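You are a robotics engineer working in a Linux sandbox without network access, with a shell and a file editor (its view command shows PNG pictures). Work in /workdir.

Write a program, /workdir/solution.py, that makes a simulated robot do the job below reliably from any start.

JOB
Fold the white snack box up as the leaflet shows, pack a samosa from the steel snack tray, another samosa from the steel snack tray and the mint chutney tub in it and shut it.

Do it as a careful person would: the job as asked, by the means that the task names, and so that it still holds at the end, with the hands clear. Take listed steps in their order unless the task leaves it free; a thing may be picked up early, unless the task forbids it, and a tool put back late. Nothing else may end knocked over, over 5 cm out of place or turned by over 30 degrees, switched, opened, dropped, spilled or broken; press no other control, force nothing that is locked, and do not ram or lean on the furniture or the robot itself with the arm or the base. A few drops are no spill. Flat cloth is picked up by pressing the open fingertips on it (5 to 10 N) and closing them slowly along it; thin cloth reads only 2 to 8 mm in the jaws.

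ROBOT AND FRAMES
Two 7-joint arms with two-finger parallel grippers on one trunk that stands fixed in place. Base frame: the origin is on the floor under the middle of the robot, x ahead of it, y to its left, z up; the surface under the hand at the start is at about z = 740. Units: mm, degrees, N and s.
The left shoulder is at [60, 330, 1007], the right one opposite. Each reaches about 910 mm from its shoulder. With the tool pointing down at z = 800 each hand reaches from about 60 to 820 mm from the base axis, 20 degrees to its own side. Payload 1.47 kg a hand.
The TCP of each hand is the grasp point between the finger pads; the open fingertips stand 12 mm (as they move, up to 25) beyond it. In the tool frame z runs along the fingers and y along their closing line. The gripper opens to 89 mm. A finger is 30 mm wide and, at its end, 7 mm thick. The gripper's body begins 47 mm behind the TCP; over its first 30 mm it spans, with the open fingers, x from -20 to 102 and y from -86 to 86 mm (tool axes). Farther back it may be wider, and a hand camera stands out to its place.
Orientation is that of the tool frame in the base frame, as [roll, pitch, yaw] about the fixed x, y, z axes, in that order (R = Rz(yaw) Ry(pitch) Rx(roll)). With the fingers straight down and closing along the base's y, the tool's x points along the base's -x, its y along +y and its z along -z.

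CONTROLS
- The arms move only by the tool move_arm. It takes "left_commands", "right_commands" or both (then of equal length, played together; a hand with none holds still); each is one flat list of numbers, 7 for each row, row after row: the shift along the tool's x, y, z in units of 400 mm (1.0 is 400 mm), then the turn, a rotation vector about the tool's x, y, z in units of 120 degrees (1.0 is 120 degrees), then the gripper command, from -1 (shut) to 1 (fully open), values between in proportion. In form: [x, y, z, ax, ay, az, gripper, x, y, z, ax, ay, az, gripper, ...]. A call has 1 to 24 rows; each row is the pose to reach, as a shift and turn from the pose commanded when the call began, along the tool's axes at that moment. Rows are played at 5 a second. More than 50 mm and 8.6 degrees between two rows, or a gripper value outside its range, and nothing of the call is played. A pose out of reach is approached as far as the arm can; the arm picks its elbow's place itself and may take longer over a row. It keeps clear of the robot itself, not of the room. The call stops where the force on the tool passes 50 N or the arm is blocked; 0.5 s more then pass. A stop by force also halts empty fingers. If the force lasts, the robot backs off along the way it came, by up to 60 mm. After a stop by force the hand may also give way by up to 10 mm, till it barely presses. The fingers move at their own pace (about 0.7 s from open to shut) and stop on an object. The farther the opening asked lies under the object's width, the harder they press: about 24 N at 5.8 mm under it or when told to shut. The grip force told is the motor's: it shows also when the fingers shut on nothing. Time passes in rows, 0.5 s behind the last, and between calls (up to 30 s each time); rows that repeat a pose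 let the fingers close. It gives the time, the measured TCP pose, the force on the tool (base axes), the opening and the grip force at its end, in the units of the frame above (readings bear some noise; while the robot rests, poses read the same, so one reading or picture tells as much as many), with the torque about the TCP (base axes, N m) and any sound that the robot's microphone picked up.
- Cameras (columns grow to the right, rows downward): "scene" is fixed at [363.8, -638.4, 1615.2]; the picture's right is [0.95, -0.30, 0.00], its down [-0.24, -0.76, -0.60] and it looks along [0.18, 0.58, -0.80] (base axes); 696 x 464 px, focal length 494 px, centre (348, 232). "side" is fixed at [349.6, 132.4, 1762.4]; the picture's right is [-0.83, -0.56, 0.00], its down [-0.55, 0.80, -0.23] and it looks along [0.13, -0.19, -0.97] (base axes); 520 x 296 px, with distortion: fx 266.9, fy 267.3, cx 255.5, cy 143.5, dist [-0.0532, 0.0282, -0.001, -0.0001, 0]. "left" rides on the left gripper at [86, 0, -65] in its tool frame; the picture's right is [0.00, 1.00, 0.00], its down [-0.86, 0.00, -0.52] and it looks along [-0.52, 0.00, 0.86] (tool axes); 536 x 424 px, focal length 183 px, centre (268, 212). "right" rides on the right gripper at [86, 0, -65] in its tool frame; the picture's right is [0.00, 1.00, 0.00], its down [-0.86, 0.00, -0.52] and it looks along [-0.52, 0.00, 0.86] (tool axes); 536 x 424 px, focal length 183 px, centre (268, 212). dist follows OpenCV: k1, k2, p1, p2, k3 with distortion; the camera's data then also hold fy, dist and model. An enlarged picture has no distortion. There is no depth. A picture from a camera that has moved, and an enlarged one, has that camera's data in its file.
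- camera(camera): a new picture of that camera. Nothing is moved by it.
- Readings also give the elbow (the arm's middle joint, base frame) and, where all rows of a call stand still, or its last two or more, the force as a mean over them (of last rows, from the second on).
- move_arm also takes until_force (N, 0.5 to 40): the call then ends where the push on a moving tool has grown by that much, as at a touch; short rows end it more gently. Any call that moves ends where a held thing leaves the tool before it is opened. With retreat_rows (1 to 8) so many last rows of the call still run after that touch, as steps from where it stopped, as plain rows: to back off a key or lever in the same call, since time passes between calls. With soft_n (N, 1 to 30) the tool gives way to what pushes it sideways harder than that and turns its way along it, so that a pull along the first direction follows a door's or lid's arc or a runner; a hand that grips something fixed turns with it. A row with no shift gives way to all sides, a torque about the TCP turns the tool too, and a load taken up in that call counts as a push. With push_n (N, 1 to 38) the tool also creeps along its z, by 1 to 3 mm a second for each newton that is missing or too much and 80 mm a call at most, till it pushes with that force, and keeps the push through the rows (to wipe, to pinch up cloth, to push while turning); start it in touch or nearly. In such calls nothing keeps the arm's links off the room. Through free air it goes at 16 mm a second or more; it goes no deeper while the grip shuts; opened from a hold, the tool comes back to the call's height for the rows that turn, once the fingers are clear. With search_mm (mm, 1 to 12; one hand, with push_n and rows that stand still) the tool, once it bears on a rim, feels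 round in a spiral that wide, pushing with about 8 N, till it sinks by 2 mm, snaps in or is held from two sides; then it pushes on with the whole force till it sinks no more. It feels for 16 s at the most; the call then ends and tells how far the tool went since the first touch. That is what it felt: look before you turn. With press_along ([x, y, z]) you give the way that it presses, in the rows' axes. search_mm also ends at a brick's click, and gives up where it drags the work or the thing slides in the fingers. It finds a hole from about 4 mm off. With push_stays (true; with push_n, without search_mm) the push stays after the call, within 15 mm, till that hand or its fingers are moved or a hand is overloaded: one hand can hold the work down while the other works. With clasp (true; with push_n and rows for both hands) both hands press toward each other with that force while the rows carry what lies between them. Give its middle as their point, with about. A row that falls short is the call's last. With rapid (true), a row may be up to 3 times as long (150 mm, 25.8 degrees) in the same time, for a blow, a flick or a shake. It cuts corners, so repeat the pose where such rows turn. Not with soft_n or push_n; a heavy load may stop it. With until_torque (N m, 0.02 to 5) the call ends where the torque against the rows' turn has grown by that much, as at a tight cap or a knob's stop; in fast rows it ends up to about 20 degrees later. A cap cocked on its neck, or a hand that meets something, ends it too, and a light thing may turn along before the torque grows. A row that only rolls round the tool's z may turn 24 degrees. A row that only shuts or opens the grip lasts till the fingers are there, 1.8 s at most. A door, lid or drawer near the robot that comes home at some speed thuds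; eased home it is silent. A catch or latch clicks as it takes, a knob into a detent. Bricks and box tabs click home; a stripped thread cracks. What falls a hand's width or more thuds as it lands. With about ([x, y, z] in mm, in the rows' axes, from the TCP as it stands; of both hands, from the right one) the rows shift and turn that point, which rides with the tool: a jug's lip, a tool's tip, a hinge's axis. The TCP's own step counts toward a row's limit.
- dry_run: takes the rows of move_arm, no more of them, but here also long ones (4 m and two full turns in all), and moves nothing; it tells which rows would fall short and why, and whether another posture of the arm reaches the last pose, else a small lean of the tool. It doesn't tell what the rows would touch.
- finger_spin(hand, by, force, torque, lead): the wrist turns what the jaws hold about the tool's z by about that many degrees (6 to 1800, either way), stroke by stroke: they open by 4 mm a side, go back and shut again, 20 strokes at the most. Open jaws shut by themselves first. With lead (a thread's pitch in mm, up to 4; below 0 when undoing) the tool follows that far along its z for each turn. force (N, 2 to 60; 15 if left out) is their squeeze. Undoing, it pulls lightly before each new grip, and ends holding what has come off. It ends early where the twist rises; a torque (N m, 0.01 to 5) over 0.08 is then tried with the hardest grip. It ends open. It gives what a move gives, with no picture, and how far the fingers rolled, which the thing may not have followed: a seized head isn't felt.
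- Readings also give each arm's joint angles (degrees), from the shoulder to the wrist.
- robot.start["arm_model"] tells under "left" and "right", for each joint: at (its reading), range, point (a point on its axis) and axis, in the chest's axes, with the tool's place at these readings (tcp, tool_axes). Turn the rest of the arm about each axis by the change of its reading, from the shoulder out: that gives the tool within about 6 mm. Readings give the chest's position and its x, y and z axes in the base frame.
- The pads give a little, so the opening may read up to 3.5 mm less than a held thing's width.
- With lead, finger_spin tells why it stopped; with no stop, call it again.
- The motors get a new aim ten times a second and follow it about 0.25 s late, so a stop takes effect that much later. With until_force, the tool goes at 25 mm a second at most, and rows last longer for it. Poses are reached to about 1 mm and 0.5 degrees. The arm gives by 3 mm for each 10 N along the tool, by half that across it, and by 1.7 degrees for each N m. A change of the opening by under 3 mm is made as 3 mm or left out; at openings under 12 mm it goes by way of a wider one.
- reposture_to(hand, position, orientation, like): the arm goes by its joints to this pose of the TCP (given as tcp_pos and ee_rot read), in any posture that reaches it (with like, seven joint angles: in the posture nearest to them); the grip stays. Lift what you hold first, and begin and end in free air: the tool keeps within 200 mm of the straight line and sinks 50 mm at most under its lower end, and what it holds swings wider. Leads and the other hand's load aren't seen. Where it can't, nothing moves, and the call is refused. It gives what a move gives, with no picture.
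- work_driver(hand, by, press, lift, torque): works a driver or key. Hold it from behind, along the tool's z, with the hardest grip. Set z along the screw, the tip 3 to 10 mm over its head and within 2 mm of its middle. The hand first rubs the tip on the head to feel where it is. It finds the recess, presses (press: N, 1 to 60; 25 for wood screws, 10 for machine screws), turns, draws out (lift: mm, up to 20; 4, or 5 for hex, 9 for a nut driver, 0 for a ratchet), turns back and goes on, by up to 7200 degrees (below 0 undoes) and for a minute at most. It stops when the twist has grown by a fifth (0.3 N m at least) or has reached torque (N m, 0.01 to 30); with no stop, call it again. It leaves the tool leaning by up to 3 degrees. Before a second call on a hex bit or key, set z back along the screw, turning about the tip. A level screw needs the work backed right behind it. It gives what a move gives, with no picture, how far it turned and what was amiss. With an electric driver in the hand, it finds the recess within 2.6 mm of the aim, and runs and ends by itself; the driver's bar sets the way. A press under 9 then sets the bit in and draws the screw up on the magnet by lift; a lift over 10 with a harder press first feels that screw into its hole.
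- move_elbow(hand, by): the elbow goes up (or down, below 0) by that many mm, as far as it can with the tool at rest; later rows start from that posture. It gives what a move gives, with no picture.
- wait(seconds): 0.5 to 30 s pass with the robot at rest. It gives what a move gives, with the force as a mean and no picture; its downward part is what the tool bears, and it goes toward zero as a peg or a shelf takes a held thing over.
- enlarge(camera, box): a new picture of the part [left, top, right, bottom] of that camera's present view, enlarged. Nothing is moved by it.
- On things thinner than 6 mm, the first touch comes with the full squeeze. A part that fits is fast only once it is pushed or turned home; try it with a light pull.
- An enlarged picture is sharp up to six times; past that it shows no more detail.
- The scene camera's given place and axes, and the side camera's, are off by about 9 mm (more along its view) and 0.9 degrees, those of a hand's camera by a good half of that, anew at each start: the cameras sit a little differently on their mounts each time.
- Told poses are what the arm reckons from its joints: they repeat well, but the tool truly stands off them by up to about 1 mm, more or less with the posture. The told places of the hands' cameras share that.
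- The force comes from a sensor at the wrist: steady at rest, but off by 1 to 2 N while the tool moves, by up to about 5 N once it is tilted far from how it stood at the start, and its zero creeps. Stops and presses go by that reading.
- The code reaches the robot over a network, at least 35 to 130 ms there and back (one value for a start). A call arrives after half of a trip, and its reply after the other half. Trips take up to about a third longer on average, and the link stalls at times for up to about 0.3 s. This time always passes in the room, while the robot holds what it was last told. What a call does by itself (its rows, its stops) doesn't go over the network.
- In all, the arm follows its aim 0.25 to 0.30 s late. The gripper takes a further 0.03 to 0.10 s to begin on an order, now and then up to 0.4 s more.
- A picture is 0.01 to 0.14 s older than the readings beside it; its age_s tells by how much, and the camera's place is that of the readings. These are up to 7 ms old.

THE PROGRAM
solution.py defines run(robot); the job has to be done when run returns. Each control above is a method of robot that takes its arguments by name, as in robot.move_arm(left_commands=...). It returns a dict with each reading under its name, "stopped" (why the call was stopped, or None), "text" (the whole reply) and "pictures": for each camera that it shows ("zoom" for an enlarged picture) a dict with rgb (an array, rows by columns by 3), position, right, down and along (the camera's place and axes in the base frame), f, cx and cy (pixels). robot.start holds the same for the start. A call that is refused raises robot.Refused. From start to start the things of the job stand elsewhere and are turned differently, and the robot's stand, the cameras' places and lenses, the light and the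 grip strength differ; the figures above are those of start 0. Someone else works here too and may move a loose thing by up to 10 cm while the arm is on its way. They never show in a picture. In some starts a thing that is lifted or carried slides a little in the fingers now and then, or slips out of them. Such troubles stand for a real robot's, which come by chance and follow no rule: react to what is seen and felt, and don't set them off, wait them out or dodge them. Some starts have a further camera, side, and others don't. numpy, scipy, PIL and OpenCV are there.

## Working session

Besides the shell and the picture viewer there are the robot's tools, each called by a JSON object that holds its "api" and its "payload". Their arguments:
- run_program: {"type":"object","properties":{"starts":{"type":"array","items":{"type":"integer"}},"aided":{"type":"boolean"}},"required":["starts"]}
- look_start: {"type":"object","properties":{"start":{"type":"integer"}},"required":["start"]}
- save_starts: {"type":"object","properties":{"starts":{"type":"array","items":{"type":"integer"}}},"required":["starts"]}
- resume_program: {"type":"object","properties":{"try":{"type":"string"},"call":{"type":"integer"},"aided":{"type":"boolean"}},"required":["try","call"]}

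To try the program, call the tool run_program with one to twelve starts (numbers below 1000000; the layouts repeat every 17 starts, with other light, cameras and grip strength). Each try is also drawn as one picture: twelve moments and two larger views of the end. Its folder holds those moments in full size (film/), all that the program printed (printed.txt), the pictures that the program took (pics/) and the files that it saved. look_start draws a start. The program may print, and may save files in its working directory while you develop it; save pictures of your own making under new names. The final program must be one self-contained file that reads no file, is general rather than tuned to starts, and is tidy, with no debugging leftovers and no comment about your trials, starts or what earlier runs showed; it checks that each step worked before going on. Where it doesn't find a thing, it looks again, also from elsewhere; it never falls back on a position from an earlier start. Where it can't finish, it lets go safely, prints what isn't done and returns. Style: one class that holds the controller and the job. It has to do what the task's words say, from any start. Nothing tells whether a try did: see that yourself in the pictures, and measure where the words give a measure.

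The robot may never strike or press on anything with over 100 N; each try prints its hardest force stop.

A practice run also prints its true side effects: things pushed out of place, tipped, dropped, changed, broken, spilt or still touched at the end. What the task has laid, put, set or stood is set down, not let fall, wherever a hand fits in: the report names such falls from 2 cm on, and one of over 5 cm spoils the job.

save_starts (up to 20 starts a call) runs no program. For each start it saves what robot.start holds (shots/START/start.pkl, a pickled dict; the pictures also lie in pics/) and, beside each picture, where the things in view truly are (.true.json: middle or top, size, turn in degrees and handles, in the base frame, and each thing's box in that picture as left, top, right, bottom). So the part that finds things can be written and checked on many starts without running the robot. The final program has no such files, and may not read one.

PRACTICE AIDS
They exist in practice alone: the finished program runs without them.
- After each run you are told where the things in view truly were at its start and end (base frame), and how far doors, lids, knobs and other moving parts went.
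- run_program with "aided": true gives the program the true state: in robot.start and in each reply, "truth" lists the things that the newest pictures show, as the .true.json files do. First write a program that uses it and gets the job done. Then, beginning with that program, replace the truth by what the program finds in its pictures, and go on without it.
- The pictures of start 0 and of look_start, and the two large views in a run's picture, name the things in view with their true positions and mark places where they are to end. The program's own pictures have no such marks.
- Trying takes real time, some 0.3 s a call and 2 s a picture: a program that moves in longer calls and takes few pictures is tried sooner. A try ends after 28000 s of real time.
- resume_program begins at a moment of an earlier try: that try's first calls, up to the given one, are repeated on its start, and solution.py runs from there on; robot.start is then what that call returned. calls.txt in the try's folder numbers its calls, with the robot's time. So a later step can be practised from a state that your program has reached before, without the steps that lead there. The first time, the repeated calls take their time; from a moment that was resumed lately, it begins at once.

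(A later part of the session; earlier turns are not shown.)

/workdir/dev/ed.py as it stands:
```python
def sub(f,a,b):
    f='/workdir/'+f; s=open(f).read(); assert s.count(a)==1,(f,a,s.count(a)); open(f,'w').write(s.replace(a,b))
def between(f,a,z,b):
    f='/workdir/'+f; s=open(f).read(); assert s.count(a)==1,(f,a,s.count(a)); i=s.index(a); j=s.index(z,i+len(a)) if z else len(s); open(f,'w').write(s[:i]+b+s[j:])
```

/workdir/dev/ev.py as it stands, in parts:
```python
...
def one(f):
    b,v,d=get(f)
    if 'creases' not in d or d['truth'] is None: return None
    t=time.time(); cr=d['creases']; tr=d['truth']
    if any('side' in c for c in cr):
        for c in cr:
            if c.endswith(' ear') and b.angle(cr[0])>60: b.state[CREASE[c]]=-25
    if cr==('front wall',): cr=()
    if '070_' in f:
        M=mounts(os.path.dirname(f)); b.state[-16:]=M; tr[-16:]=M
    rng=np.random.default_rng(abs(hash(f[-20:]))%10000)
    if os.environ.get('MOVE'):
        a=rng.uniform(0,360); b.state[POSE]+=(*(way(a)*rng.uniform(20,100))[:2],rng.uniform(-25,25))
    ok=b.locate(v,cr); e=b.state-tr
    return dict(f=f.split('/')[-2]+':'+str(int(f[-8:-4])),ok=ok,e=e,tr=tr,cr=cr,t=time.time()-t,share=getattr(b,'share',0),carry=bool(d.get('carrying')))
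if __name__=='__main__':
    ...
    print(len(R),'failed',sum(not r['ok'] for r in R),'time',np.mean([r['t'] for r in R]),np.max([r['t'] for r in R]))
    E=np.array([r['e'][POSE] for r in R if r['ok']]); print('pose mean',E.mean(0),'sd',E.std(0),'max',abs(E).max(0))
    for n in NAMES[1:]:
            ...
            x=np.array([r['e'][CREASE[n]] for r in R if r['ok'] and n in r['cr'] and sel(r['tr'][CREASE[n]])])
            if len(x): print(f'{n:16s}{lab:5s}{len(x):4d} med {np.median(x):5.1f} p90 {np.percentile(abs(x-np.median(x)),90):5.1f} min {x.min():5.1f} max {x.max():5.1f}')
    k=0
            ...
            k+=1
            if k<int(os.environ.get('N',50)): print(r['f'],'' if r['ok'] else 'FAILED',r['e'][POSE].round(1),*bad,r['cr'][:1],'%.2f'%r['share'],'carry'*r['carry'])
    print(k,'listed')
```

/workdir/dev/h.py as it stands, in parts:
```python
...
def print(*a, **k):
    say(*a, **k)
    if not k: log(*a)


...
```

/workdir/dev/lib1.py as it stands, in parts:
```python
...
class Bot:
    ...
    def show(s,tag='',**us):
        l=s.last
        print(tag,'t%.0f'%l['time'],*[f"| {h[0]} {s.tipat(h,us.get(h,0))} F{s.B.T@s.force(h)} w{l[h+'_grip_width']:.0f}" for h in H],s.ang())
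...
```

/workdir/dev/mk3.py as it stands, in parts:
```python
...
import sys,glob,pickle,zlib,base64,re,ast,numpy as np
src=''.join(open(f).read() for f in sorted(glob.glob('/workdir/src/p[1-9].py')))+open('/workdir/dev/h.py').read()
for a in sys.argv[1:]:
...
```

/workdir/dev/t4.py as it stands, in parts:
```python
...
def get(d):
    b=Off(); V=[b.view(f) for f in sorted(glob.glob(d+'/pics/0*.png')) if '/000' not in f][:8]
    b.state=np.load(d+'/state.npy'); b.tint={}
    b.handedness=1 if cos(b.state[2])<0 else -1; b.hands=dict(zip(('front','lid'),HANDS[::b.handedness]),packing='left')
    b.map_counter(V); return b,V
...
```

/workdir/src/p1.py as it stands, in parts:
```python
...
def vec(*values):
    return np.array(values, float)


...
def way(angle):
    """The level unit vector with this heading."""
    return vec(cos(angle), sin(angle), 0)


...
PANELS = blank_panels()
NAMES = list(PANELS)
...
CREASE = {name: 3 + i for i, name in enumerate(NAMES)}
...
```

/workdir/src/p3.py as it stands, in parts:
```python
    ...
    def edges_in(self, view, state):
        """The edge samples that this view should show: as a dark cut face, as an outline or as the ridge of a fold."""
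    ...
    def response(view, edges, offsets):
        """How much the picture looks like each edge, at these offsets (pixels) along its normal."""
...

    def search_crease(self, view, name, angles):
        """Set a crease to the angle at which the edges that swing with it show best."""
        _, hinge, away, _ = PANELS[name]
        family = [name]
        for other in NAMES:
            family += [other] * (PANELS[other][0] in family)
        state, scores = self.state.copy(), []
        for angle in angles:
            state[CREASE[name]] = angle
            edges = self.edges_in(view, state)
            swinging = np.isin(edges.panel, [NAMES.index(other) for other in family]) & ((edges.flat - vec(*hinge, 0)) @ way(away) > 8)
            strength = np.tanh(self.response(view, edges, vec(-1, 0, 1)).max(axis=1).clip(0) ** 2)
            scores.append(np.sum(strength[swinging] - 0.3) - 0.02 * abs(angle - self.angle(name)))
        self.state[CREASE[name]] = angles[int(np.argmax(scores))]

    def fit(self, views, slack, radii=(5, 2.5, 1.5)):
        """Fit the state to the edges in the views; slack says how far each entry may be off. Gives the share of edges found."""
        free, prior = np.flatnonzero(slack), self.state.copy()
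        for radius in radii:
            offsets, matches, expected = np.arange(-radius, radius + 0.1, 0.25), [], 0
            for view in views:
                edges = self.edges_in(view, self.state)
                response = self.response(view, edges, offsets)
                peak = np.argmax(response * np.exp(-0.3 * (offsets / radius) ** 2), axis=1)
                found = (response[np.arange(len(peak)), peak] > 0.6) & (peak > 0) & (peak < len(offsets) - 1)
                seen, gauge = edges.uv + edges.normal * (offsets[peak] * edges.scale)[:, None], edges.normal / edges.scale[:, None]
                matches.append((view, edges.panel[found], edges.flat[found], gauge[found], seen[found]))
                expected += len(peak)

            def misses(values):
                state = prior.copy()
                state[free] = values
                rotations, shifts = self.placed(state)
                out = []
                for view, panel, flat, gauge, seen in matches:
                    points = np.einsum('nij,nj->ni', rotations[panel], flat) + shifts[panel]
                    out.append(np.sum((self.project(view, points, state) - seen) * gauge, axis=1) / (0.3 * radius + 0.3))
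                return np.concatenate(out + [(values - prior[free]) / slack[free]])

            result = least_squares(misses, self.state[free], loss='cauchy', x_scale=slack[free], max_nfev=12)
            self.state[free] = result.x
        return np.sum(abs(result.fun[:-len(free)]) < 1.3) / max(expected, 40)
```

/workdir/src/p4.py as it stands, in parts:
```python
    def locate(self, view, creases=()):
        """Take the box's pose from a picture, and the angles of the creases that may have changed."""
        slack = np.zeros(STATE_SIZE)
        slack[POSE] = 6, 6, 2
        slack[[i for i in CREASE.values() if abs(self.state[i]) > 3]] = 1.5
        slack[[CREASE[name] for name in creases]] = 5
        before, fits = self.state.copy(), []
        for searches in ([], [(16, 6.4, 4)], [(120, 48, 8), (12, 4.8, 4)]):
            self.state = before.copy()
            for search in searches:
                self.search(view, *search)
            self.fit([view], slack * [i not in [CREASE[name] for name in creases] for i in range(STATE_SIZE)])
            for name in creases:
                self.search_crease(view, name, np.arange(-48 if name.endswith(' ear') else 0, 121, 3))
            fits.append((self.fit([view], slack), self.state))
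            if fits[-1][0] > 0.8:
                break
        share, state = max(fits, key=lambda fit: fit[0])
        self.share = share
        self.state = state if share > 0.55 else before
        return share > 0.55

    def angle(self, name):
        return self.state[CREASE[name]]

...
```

View /workdir/v/a.png

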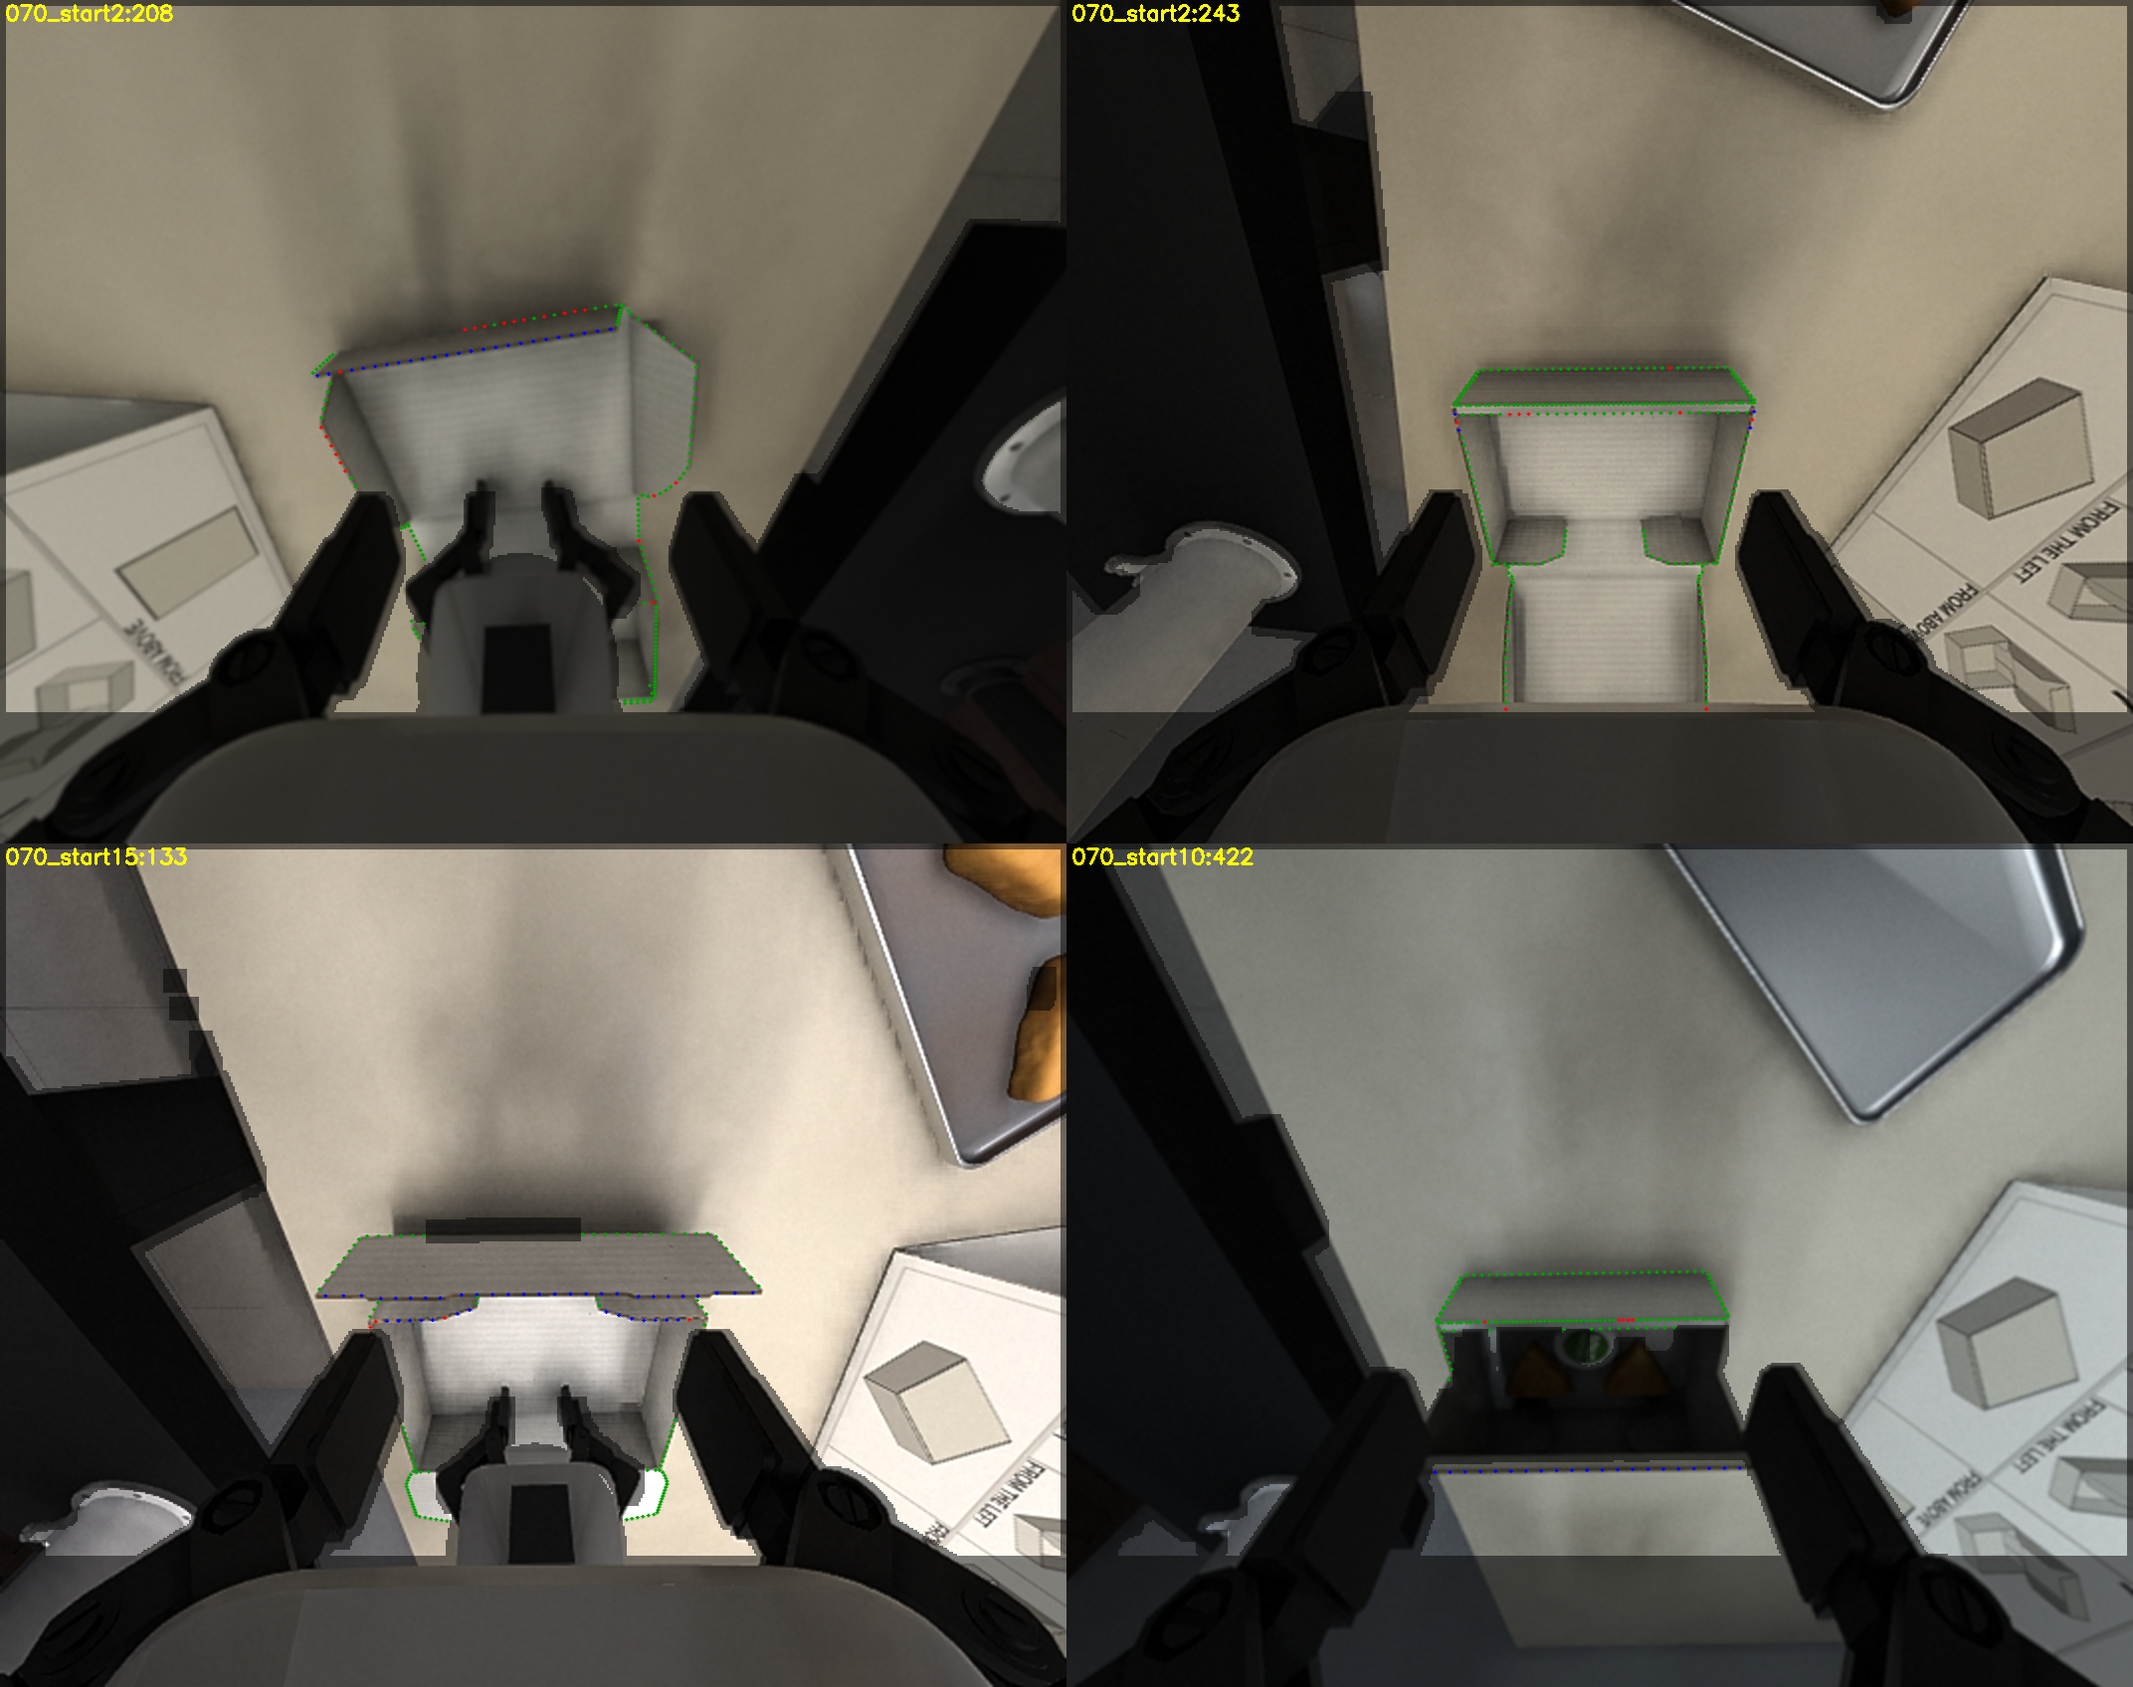

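```bash
cd /workdir/dev; cat > /tmp/e.py <<'E'
import sys; sys.path.insert(0,'/workdir/dev')
from ed import *
between('src/p3.py','    def search_crease(','    def fit(','''    def search_crease(self, view, name):
        """Set a crease to the angle at which the edges that swing with it show best; gives how well they show."""
        _, hinge, away, _ = PANELS[name]
        family = [name]
        for other in NAMES:
            family += [other] * (PANELS[other][0] in family)
        angles = np.append(np.arange(-48 * name.endswith(' ear'), 61 if name.endswith(' wall') else 121, 3), self.angle(name))
        state, scores = self.state.copy(), []
        for angle in angles:
            state[CREASE[name]] = angle
            edges = self.edges_in(view, state)
            swinging = np.isin(edges.panel, [NAMES.index(other) for other in family]) & ((edges.flat - vec(*hinge, 0)) @ way(away) > 8)
            strength = np.tanh(self.response(view, edges, vec(-1, 0, 1)).max(axis=1).clip(0) ** 2)
            scores.append(np.sum(strength[swinging] - 0.3) - 0.1 * min(abs(angle - self.angle(name)), 20))
        self.state[CREASE[name]] = angles[int(np.argmax(scores))]
        self.scores=getattr(self,'scores',{}); self.scores[name]=max(scores)
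        return max(scores)

''')
between('src/p4.py','        before, fits = self.state.copy(), []','    def angle(','''        before, fits = self.state.copy(), []
        for searches in ([None], [(20, 11.2, 4)] * 2, [(120, 48, 8), (20, 11.2, 4)]):
            self.state = before.copy()
            for search in searches:
                if search:
                    self.search(view, *search)
                self.fit([view], slack)
                for name in creases:
                    self.search_crease(view, name)
            fits.append((self.fit([view], slack), self.state))
            if fits[-1][0] > 0.8:
                break
        share, state = max(fits, key=lambda fit: fit[0])
        self.share = share
        self.state = state if share > 0.62 else before
        return share > 0.62

''')
sub('dev/ev.py',"share=getattr","scores=getattr(b,'scores',{}),share=getattr")
sub('dev/ev.py',"max {x.max():5.1f}')","max {x.max():5.1f}',np.percentile([r['scores'][n] for r in R if r['ok'] and n in r['cr'] and sel(r['tr'][CREASE[n]])],(0,10,50)).round(1))")
sub('dev/ev.py',"print('pose mean'","print('share',np.percentile([r['share'] for r in R],(0,1,5,20,50)));print('pose mean'")
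sub('dev/ev.py',"'carry'*r['carry'])","'carry'*r['carry'],*['%.0f'%x for x in r['scores'].values()])")
E
python3 /tmp/e.py; time python3 ev.py '070_*'
```

```text
415 failed 0 time 0.4842813239040145 2.904862880706787
share [0.63 0.75 0.81 0.87 0.91]
pose mean [-0.03  0.24 -0.02] sd [1.04 1.13 0.29] max [11.8  11.38  0.77]
front wall      up     10 med  -0.0 p90   0.6 min  -0.8 max   0.5 [24.9 38.4 43.4]
inner wall      up     10 med   2.9 p90   3.6 min  -0.6 max   6.9 [19.9 22.7 28.6]
back wall       up      8 med -11.7 p90  13.2 min -23.8 max   2.1 [22.6 23.  27.2]
lid             up      9 med   0.8 p90  15.0 min  -1.8 max  30.1 [19.3 23.  73.5]
flap            flat    8 med  -1.4 p90   0.7 min  -2.2 max  -0.8 [26.4 26.6 27.2]
flap            up      8 med  -2.0 p90   0.4 min  -2.6 max  -1.7 [21.6 22.4 27.2]
near side       flat   12 med   0.1 p90   0.4 min  -0.6 max   0.4 [23.6 23.7 24.4]
near side       up     14 med   0.2 p90   0.5 min  -0.5 max   0.6 [16.  16.7 24.1]
near wing       flat    8 med  -0.4 p90   0.7 min  -1.4 max   0.1 [18.2 18.9 19.4]
near wing       up     27 med   0.3 p90   0.6 min  -0.1 max   2.7 [12.4 15.9 18.2]
near back ear   flat   12 med   0.1 p90   0.4 min  -0.3 max   0.4 [10.4 10.4 10.5]
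near back ear   up     36 med  -0.4 p90   0.9 min  -1.8 max   1.4 [ 4.5  7.1 11.2]
near front ear  flat   12 med   1.1 p90   0.5 min   0.4 max   1.4 [3.5 4.  4.3]
near front ear  up     36 med   2.4 p90   5.7 min  -1.0 max  37.7 [3.4 4.4 7.7]
far side        flat   14 med   0.1 p90   0.5 min  -0.6 max   0.6 [21.1 22.3 24.6]
far side        up     11 med   0.0 p90   1.5 min  -1.6 max   1.2 [13.4 16.5 24.1]
far wing        flat    8 med  -1.1 p90   0.8 min  -2.0 max  -0.5 [16.8 17.8 19.2]
far wing        up      8 med   0.8 p90   0.7 min   0.2 max   1.9 [12.9 13.1 17.3]
far back ear    flat   14 med   0.0 p90   0.6 min  -0.5 max   0.7 [10.  10.1 10.4]
far back ear    up     33 med  -0.1 p90   0.7 min  -0.7 max   1.2 [ 4.3  6.4 13.1]
far front ear   flat   14 med   0.6 p90   0.6 min  -0.0 max   1.2 [3.4 3.7 4.8]
far front ear   up     33 med   0.9 p90   2.4 min  -1.6 max   6.4 [4.1 6.  8.7]
070_start10:123  [ 0.4  1.3 -0.1] NFE:89(+4) ('near front ear',) 0.83  5
070_start10:308  [7.3 0.7 0.2] () 0.82 carry
070_start10:396  [ 4.2 -7.4 -0.1] lid:65(+12) ('lid',) 0.66  19
070_start10:422  [  7.1 -11.4   0.8] lid:66(+30) ('lid',) 0.75  24
070_start11:109  [-0.   0.4  0.2] NFE:-28(+5) ('near front ear',) 0.91  14
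070_start12:246  [-0.7 -1.   0. ] back:31(-12) ('back wall',) 0.89  28
070_start12:263  [-4.3 -1.2  0.6] () 0.85 carry
070_start12:336  [0.8 3.6 0.1] ('lid',) 0.92  73
070_start13:238  [-1.   2.2 -0.3] ('near wing',) 0.90  19
070_start13:301  [ 0.1 -0.1  0.2] back:31(-11) ('back wall',) 0.84  29
070_start13:322  [-4.4 -1.4  0.7] () 0.84 carry
070_start14:224  [-0.6 -2.5 -0.1] () 0.85 
070_start14:264  [-2.7  0.3  0.7] () 0.84 carry
070_start14:280  [-0.8  2.3  0.4] () 0.75 carry
070_start14:337  [-0.6  4.  -0.2] ('lid',) 0.91  73
070_start15:256  [0.4 0.6 0.3] back:31(-13) ('back wall',) 0.88  30
070_start16:345  [-0.3  3.3  0.4] ('lid',) 0.94  73
070_start2:243  [-0.2 -0.3 -0.3] back:31(-24) ('back wall',) 0.87  31
070_start2:262  [-3.6 -2.2  0. ] () 0.85 carry
070_start6:250  [-0.1 -0.5  0.4] back:31(-19) ('back wall',) 0.76  23
070_start6:269  [11.8  0.3  0.3] () 0.84 carry
070_start7:167  [-0.4 -2.5 -0.3] () 0.88 
070_start7:262  [-0.2 -2.2 -0.3] () 0.92 
070_start9:118  [-0.1 -0.5 -0.2] NFE:-32(+7) ('near front ear',) 0.77  5
24 listed
real	1m49.017s
user	3m28.197s
sys	0m2.440s
```

```bash
cd /workdir/dev; time MOVE=1 N=70 python3 ev.py '070_start1[246]' | grep -v ' med '
```

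```text
118 failed 8 time 1.9141494177155576 5.099909067153931
share [0.18 0.3  0.6  0.81 0.91]
pose mean [0.   0.28 0.08] sd [1.4  4.02 0.3 ] max [12.74 33.43  0.83]
070_start12:143  [ -1.2 -33.4   0. ] front:44(+8) ('front wall',) 0.74  50 9
070_start12:204 FAILED [-59.7  69.4  15.3] ('far wing',) 0.58  7
070_start12:206 FAILED [53.8 61.  12.5] ('near wing',) 0.60  4
070_start12:219 FAILED [ 20.9  40.5 -20.6] ('near wing',) 0.61  7
070_start12:246  [-0.6 -0.9  0.1] back:31(-10) ('back wall',) 0.89  27
070_start12:279 FAILED [-68.9  40.8 -20.2] () 0.60 carry
070_start12:336  [-0.5  3.7  0. ] ('lid',) 0.97  73
070_start14:168  [-0.5 -3.5  0.3] () 0.80 
070_start14:205 FAILED [-49.   40.1 -10.4] ('far wing',) 0.60  5
070_start14:220  [1.  9.4 0.2] NW:94(+19) ('near wing',) 0.69  12
070_start14:224  [-0.5 -2.3 -0.1] () 0.86 
070_start14:229  [ 1.9 17.1 -0.1] () 0.65 
070_start14:247  [0.3 1.4 0.5] back:31(-11) ('back wall',) 0.77  43
070_start14:264  [-3.5  0.5  0.8] () 0.80 carry
070_start14:280 FAILED [ 16.4 -72.9  16.6] () 0.18 carry
070_start14:337  [-0.8  3.4 -0.2] ('lid',) 0.93  73
070_start16:201  [ 0.  12.5 -0.3] FW:96(+14) ('far wing',) 0.65  1
070_start16:228 FAILED [-15.1  88.8   6.2] ('near wing',) 0.58  6
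070_start16:274  [12.7 -1.1  0.4] () 0.78 carry
070_start16:290 FAILED [ -6.7 -64.8  -3. ] () 0.25 carry
070_start16:345  [-0.4  4.2  0.1] lid:92(+5) ('lid',) 0.83  74
21 listed
real	1m55.614s
user	3m45.188s
sys	0m2.600s
```

```bash
cd /workdir; grep -h -o 'STOP .*' runs/070_*/trace.txt | sed 's/[0-9]\+/N/g' | sort | uniq -c; grep -h 'left the tool' runs/070_*/trace.txt | cut -c1-90 | head; cd dev; sed -i "s/b.state=np.load(d+'\/state.npy');/b.state=np.r_[np.load(d+'\/state.npy'),0,0,0,0];/" t4.py; python3 t4.py
```

```text
     59 STOP stopped in row N (left hand): the force on the tool changed by as much as was asked; the commanded pose now lies on the row's line, as far along as the tool got
      2 STOP stopped in row N (left hand): the force on the tool passed its limit at N N (the readings are from after the stop); the commanded pose is now the measured one
     63 STOP stopped in row N (left hand): the held thing left the tool; the commanded pose is now the measured one
     81 STOP stopped in row N (right hand): the force on the tool changed by as much as was asked; the commanded pose now lies on the row's line, as far along as the tool got
     14 STOP stopped in row N (right hand): the held thing left the tool; the commanded pose is now the measured one
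103 232s withdraw>rise move_arm | l [  5.  -58.5  79.8] F[-0.1  0.1 -0.2] w44.9/0 j[-12. 1
142 320s withdraw>rise move_arm | l [  2.9 -58.5  79.8] F[-0.3 -0.4  0. ] w45.2/0 j[-12. 1
181 407s withdraw>rise move_arm | l [  3.  -58.7  80.1] F[ 0.1 -0.3  0. ] w45.2/0 j[-12. 1
97 228s get_ready>release>rise move_arm | l [  5.6 -59.5  60.6] F[ 0.3  0.  -0.3] w45.6/0 
148 352s fold_front>roll_front move_arm | l [ -0.4 -66.6  36.6] F[-0.8 -1.1 -0.2] w28.4/3 
149 354s fold_front>roll_front move_arm | l [  0.3 -70.5  28. ] F[1.3 0.2 0.8] w21.2/2 j[-
165 382s get_ready>release>rise move_arm | r [ 7.1 56.7 63.5] F[ 0.   0.  -0.6] w46.0/0 j[
250 586s withdraw>rise move_arm | l [ 12.6 162.4  71.2] F[ 0.1 -0.2 -0.5] w46.0/0 j[-37. 1
265 615s get_ready>release>rise move_arm | l [  2.7 162.4  71.3] F[ 0.4 -0.2 -0.4] w45.6/0
288 670s raise_back>release>rise move_arm | l [  1.9 -48.3  68.1] F[ 0.3 -0.4 -0.5] w45.6/
start17 [ 498.97 -129.11  201.82] [ -1.  27. -14.  26.  -3.  -3.  -3.  24.  34.  32.]
    sides [-32. -16.  -8.] [14. 43.  7. 42.  8.  8.  8. 43. 40. 50.]
    1.0 s ['ssc', 'ssc', 'ss', '', '', '', 'ss', ''] [([573.0, 157.0], -56), ([622.0, 85.0], 13), ([521.0, 234.0], 0)]
start18 [ 439.31 -240.56  179.83] [ 12.  12. -18.   8. -47. -47. -47.  60. -23.  72.]
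    sides [0. 8. 8.] [ 12.  12.   6. -13. -45. -45. -45.  40. -12.  46.]
    front wall [-96. -16.   0.] [-75. -37. -21.  14. -14. -14. -18.  15.  27.  20.]
    flap [32. 48.  0.] [-30. -21. -21. -40.  15.  15.  15.  30.  51.  36.]
    2.5 s ['c', 'ssc', 's', '', 'ss', '', 'ss', ''] [([524.0, 140.0], 0)]
start19 [383.92 -25.92 181.9 ] [-27. -22. -22. -54.  38.  38. -23.  76.  76.  76.]
    sides [ 48. -72.   0.] [25. 50. 49. 16. 60. 54. 19. 84. 93. 94.]
    1.2 s ['ssc', 'ssc', 'ssc', '', 'ss', '', 'ssc', ''] [([406.0, 226.0], -8), ([491.0, 214.0], -59), ([313.0, 238.0], 0)]
start20 [ 382.26 -186.02  185.92] [-7. 11.  4. 29. 25.  1. 22. 41. 58. 48.]
    sides [16.  0. -4.] [12. 15. 23. 27. 20. 10. 15. 58. 46. 66.]
    1.3 s ['ssc', 'ss', 's', '', '', '', '', ''] [([573.0, 196.0], -58), ([621.0, 123.0], 12), ([521.0, 273.0], 0)]
start21 [ 407.71 -214.25  185.19] [  0.  10.  11.  26. -11. -11. -11.  44.  20.  51.]
    sides [ 0. 40. -4.] [14. 21. 24. 24. 24. 19. 14. 64. 50. 73.]
    1.2 s ['ssc', 'ssc', '', '', '', '', '', ''] [([559.0, 205.0], -23), ([640.0, 173.0], 47), ([472.0, 238.0], 0)]
start22 [ 508.45 -239.51  340.05] [-127. -108.    3.    3.  -17.  -57.   65.  -91.  -57.  -63.]
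    sides [-24.  32.  32.] [-26. -24. -24. -24. -24. -24. -66. -45.   6. -43.]
    back ears [-32.   0. -12.] [-58.  -5.  -5.  -5. -23.  -5. -49. -92.  17. -92.]
    front ears [ 24. -56.  -8.] [-101.  -78.   14.   14.   13.   16.   15.  -71.  -47.  -61.]
    back wall [-24.  24.  20.] [-56. -56. -56. -56. -56. -56. -98.  -9.  -9.  -9.]
    packing [72. 64. 12.] [-28. -28. -28. -28. -28. -28. -66. -64.  11.   3.]
    2.7 s ['ssc', 'ssc', 'c', '', '', '', '', ''] [([453.0, 209.0], -6), ([538.0, 187.0], 45), ([629.0, 165.0], 0)]
start23 [596.12 -81.64 185.56] [-11.  -2. -38.  -2. -28. -44. -28.  25. -19.  54.]
    sides [-56.   8.   0.] [ 38.  55.  15.  55.  19.  16.  19.  79.  30. 108.]
    0.8 s ['ssc', 'sc', 'ss', '', '', '', 'ss', ''] [([685.0, 256.0], -42), ([743.0, 190.0], 10), ([805.0, 122.0], 0)]
start25 [ 406.87 -138.75  172.43] [  1.   3.  16.  16.  16.  16. -43.  71.  71.  71.]
    sides [ 16. -16.   8.] [16. 35. 41. 52. 34. 34. 16. 74. 55. 83.]
    1.6 s ['ssc', 'sc', 'sc', '', '', '', 'sc', ''] [([613.0, 206.0], -37), ([627.0, 291.0], 32), ([605.0, 113.0], 0)]
_start7 [ 460.79 -236.7   172.49] [-48.  -5. -47.  26. -49. -49. -49.  45. -36.  46.]
    sides [-56.  48.   8.] [18. 17. 30. 34. 15. 12. 15. 63. 40. 72.]
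    1.0 s ['ssc', 'ssc', 'sc', '', '', '', 'sc', ''] [([500.0, 132.0], -5), ([585.0, 110.0], 45), ([675.0, 89.0], 0)]
```

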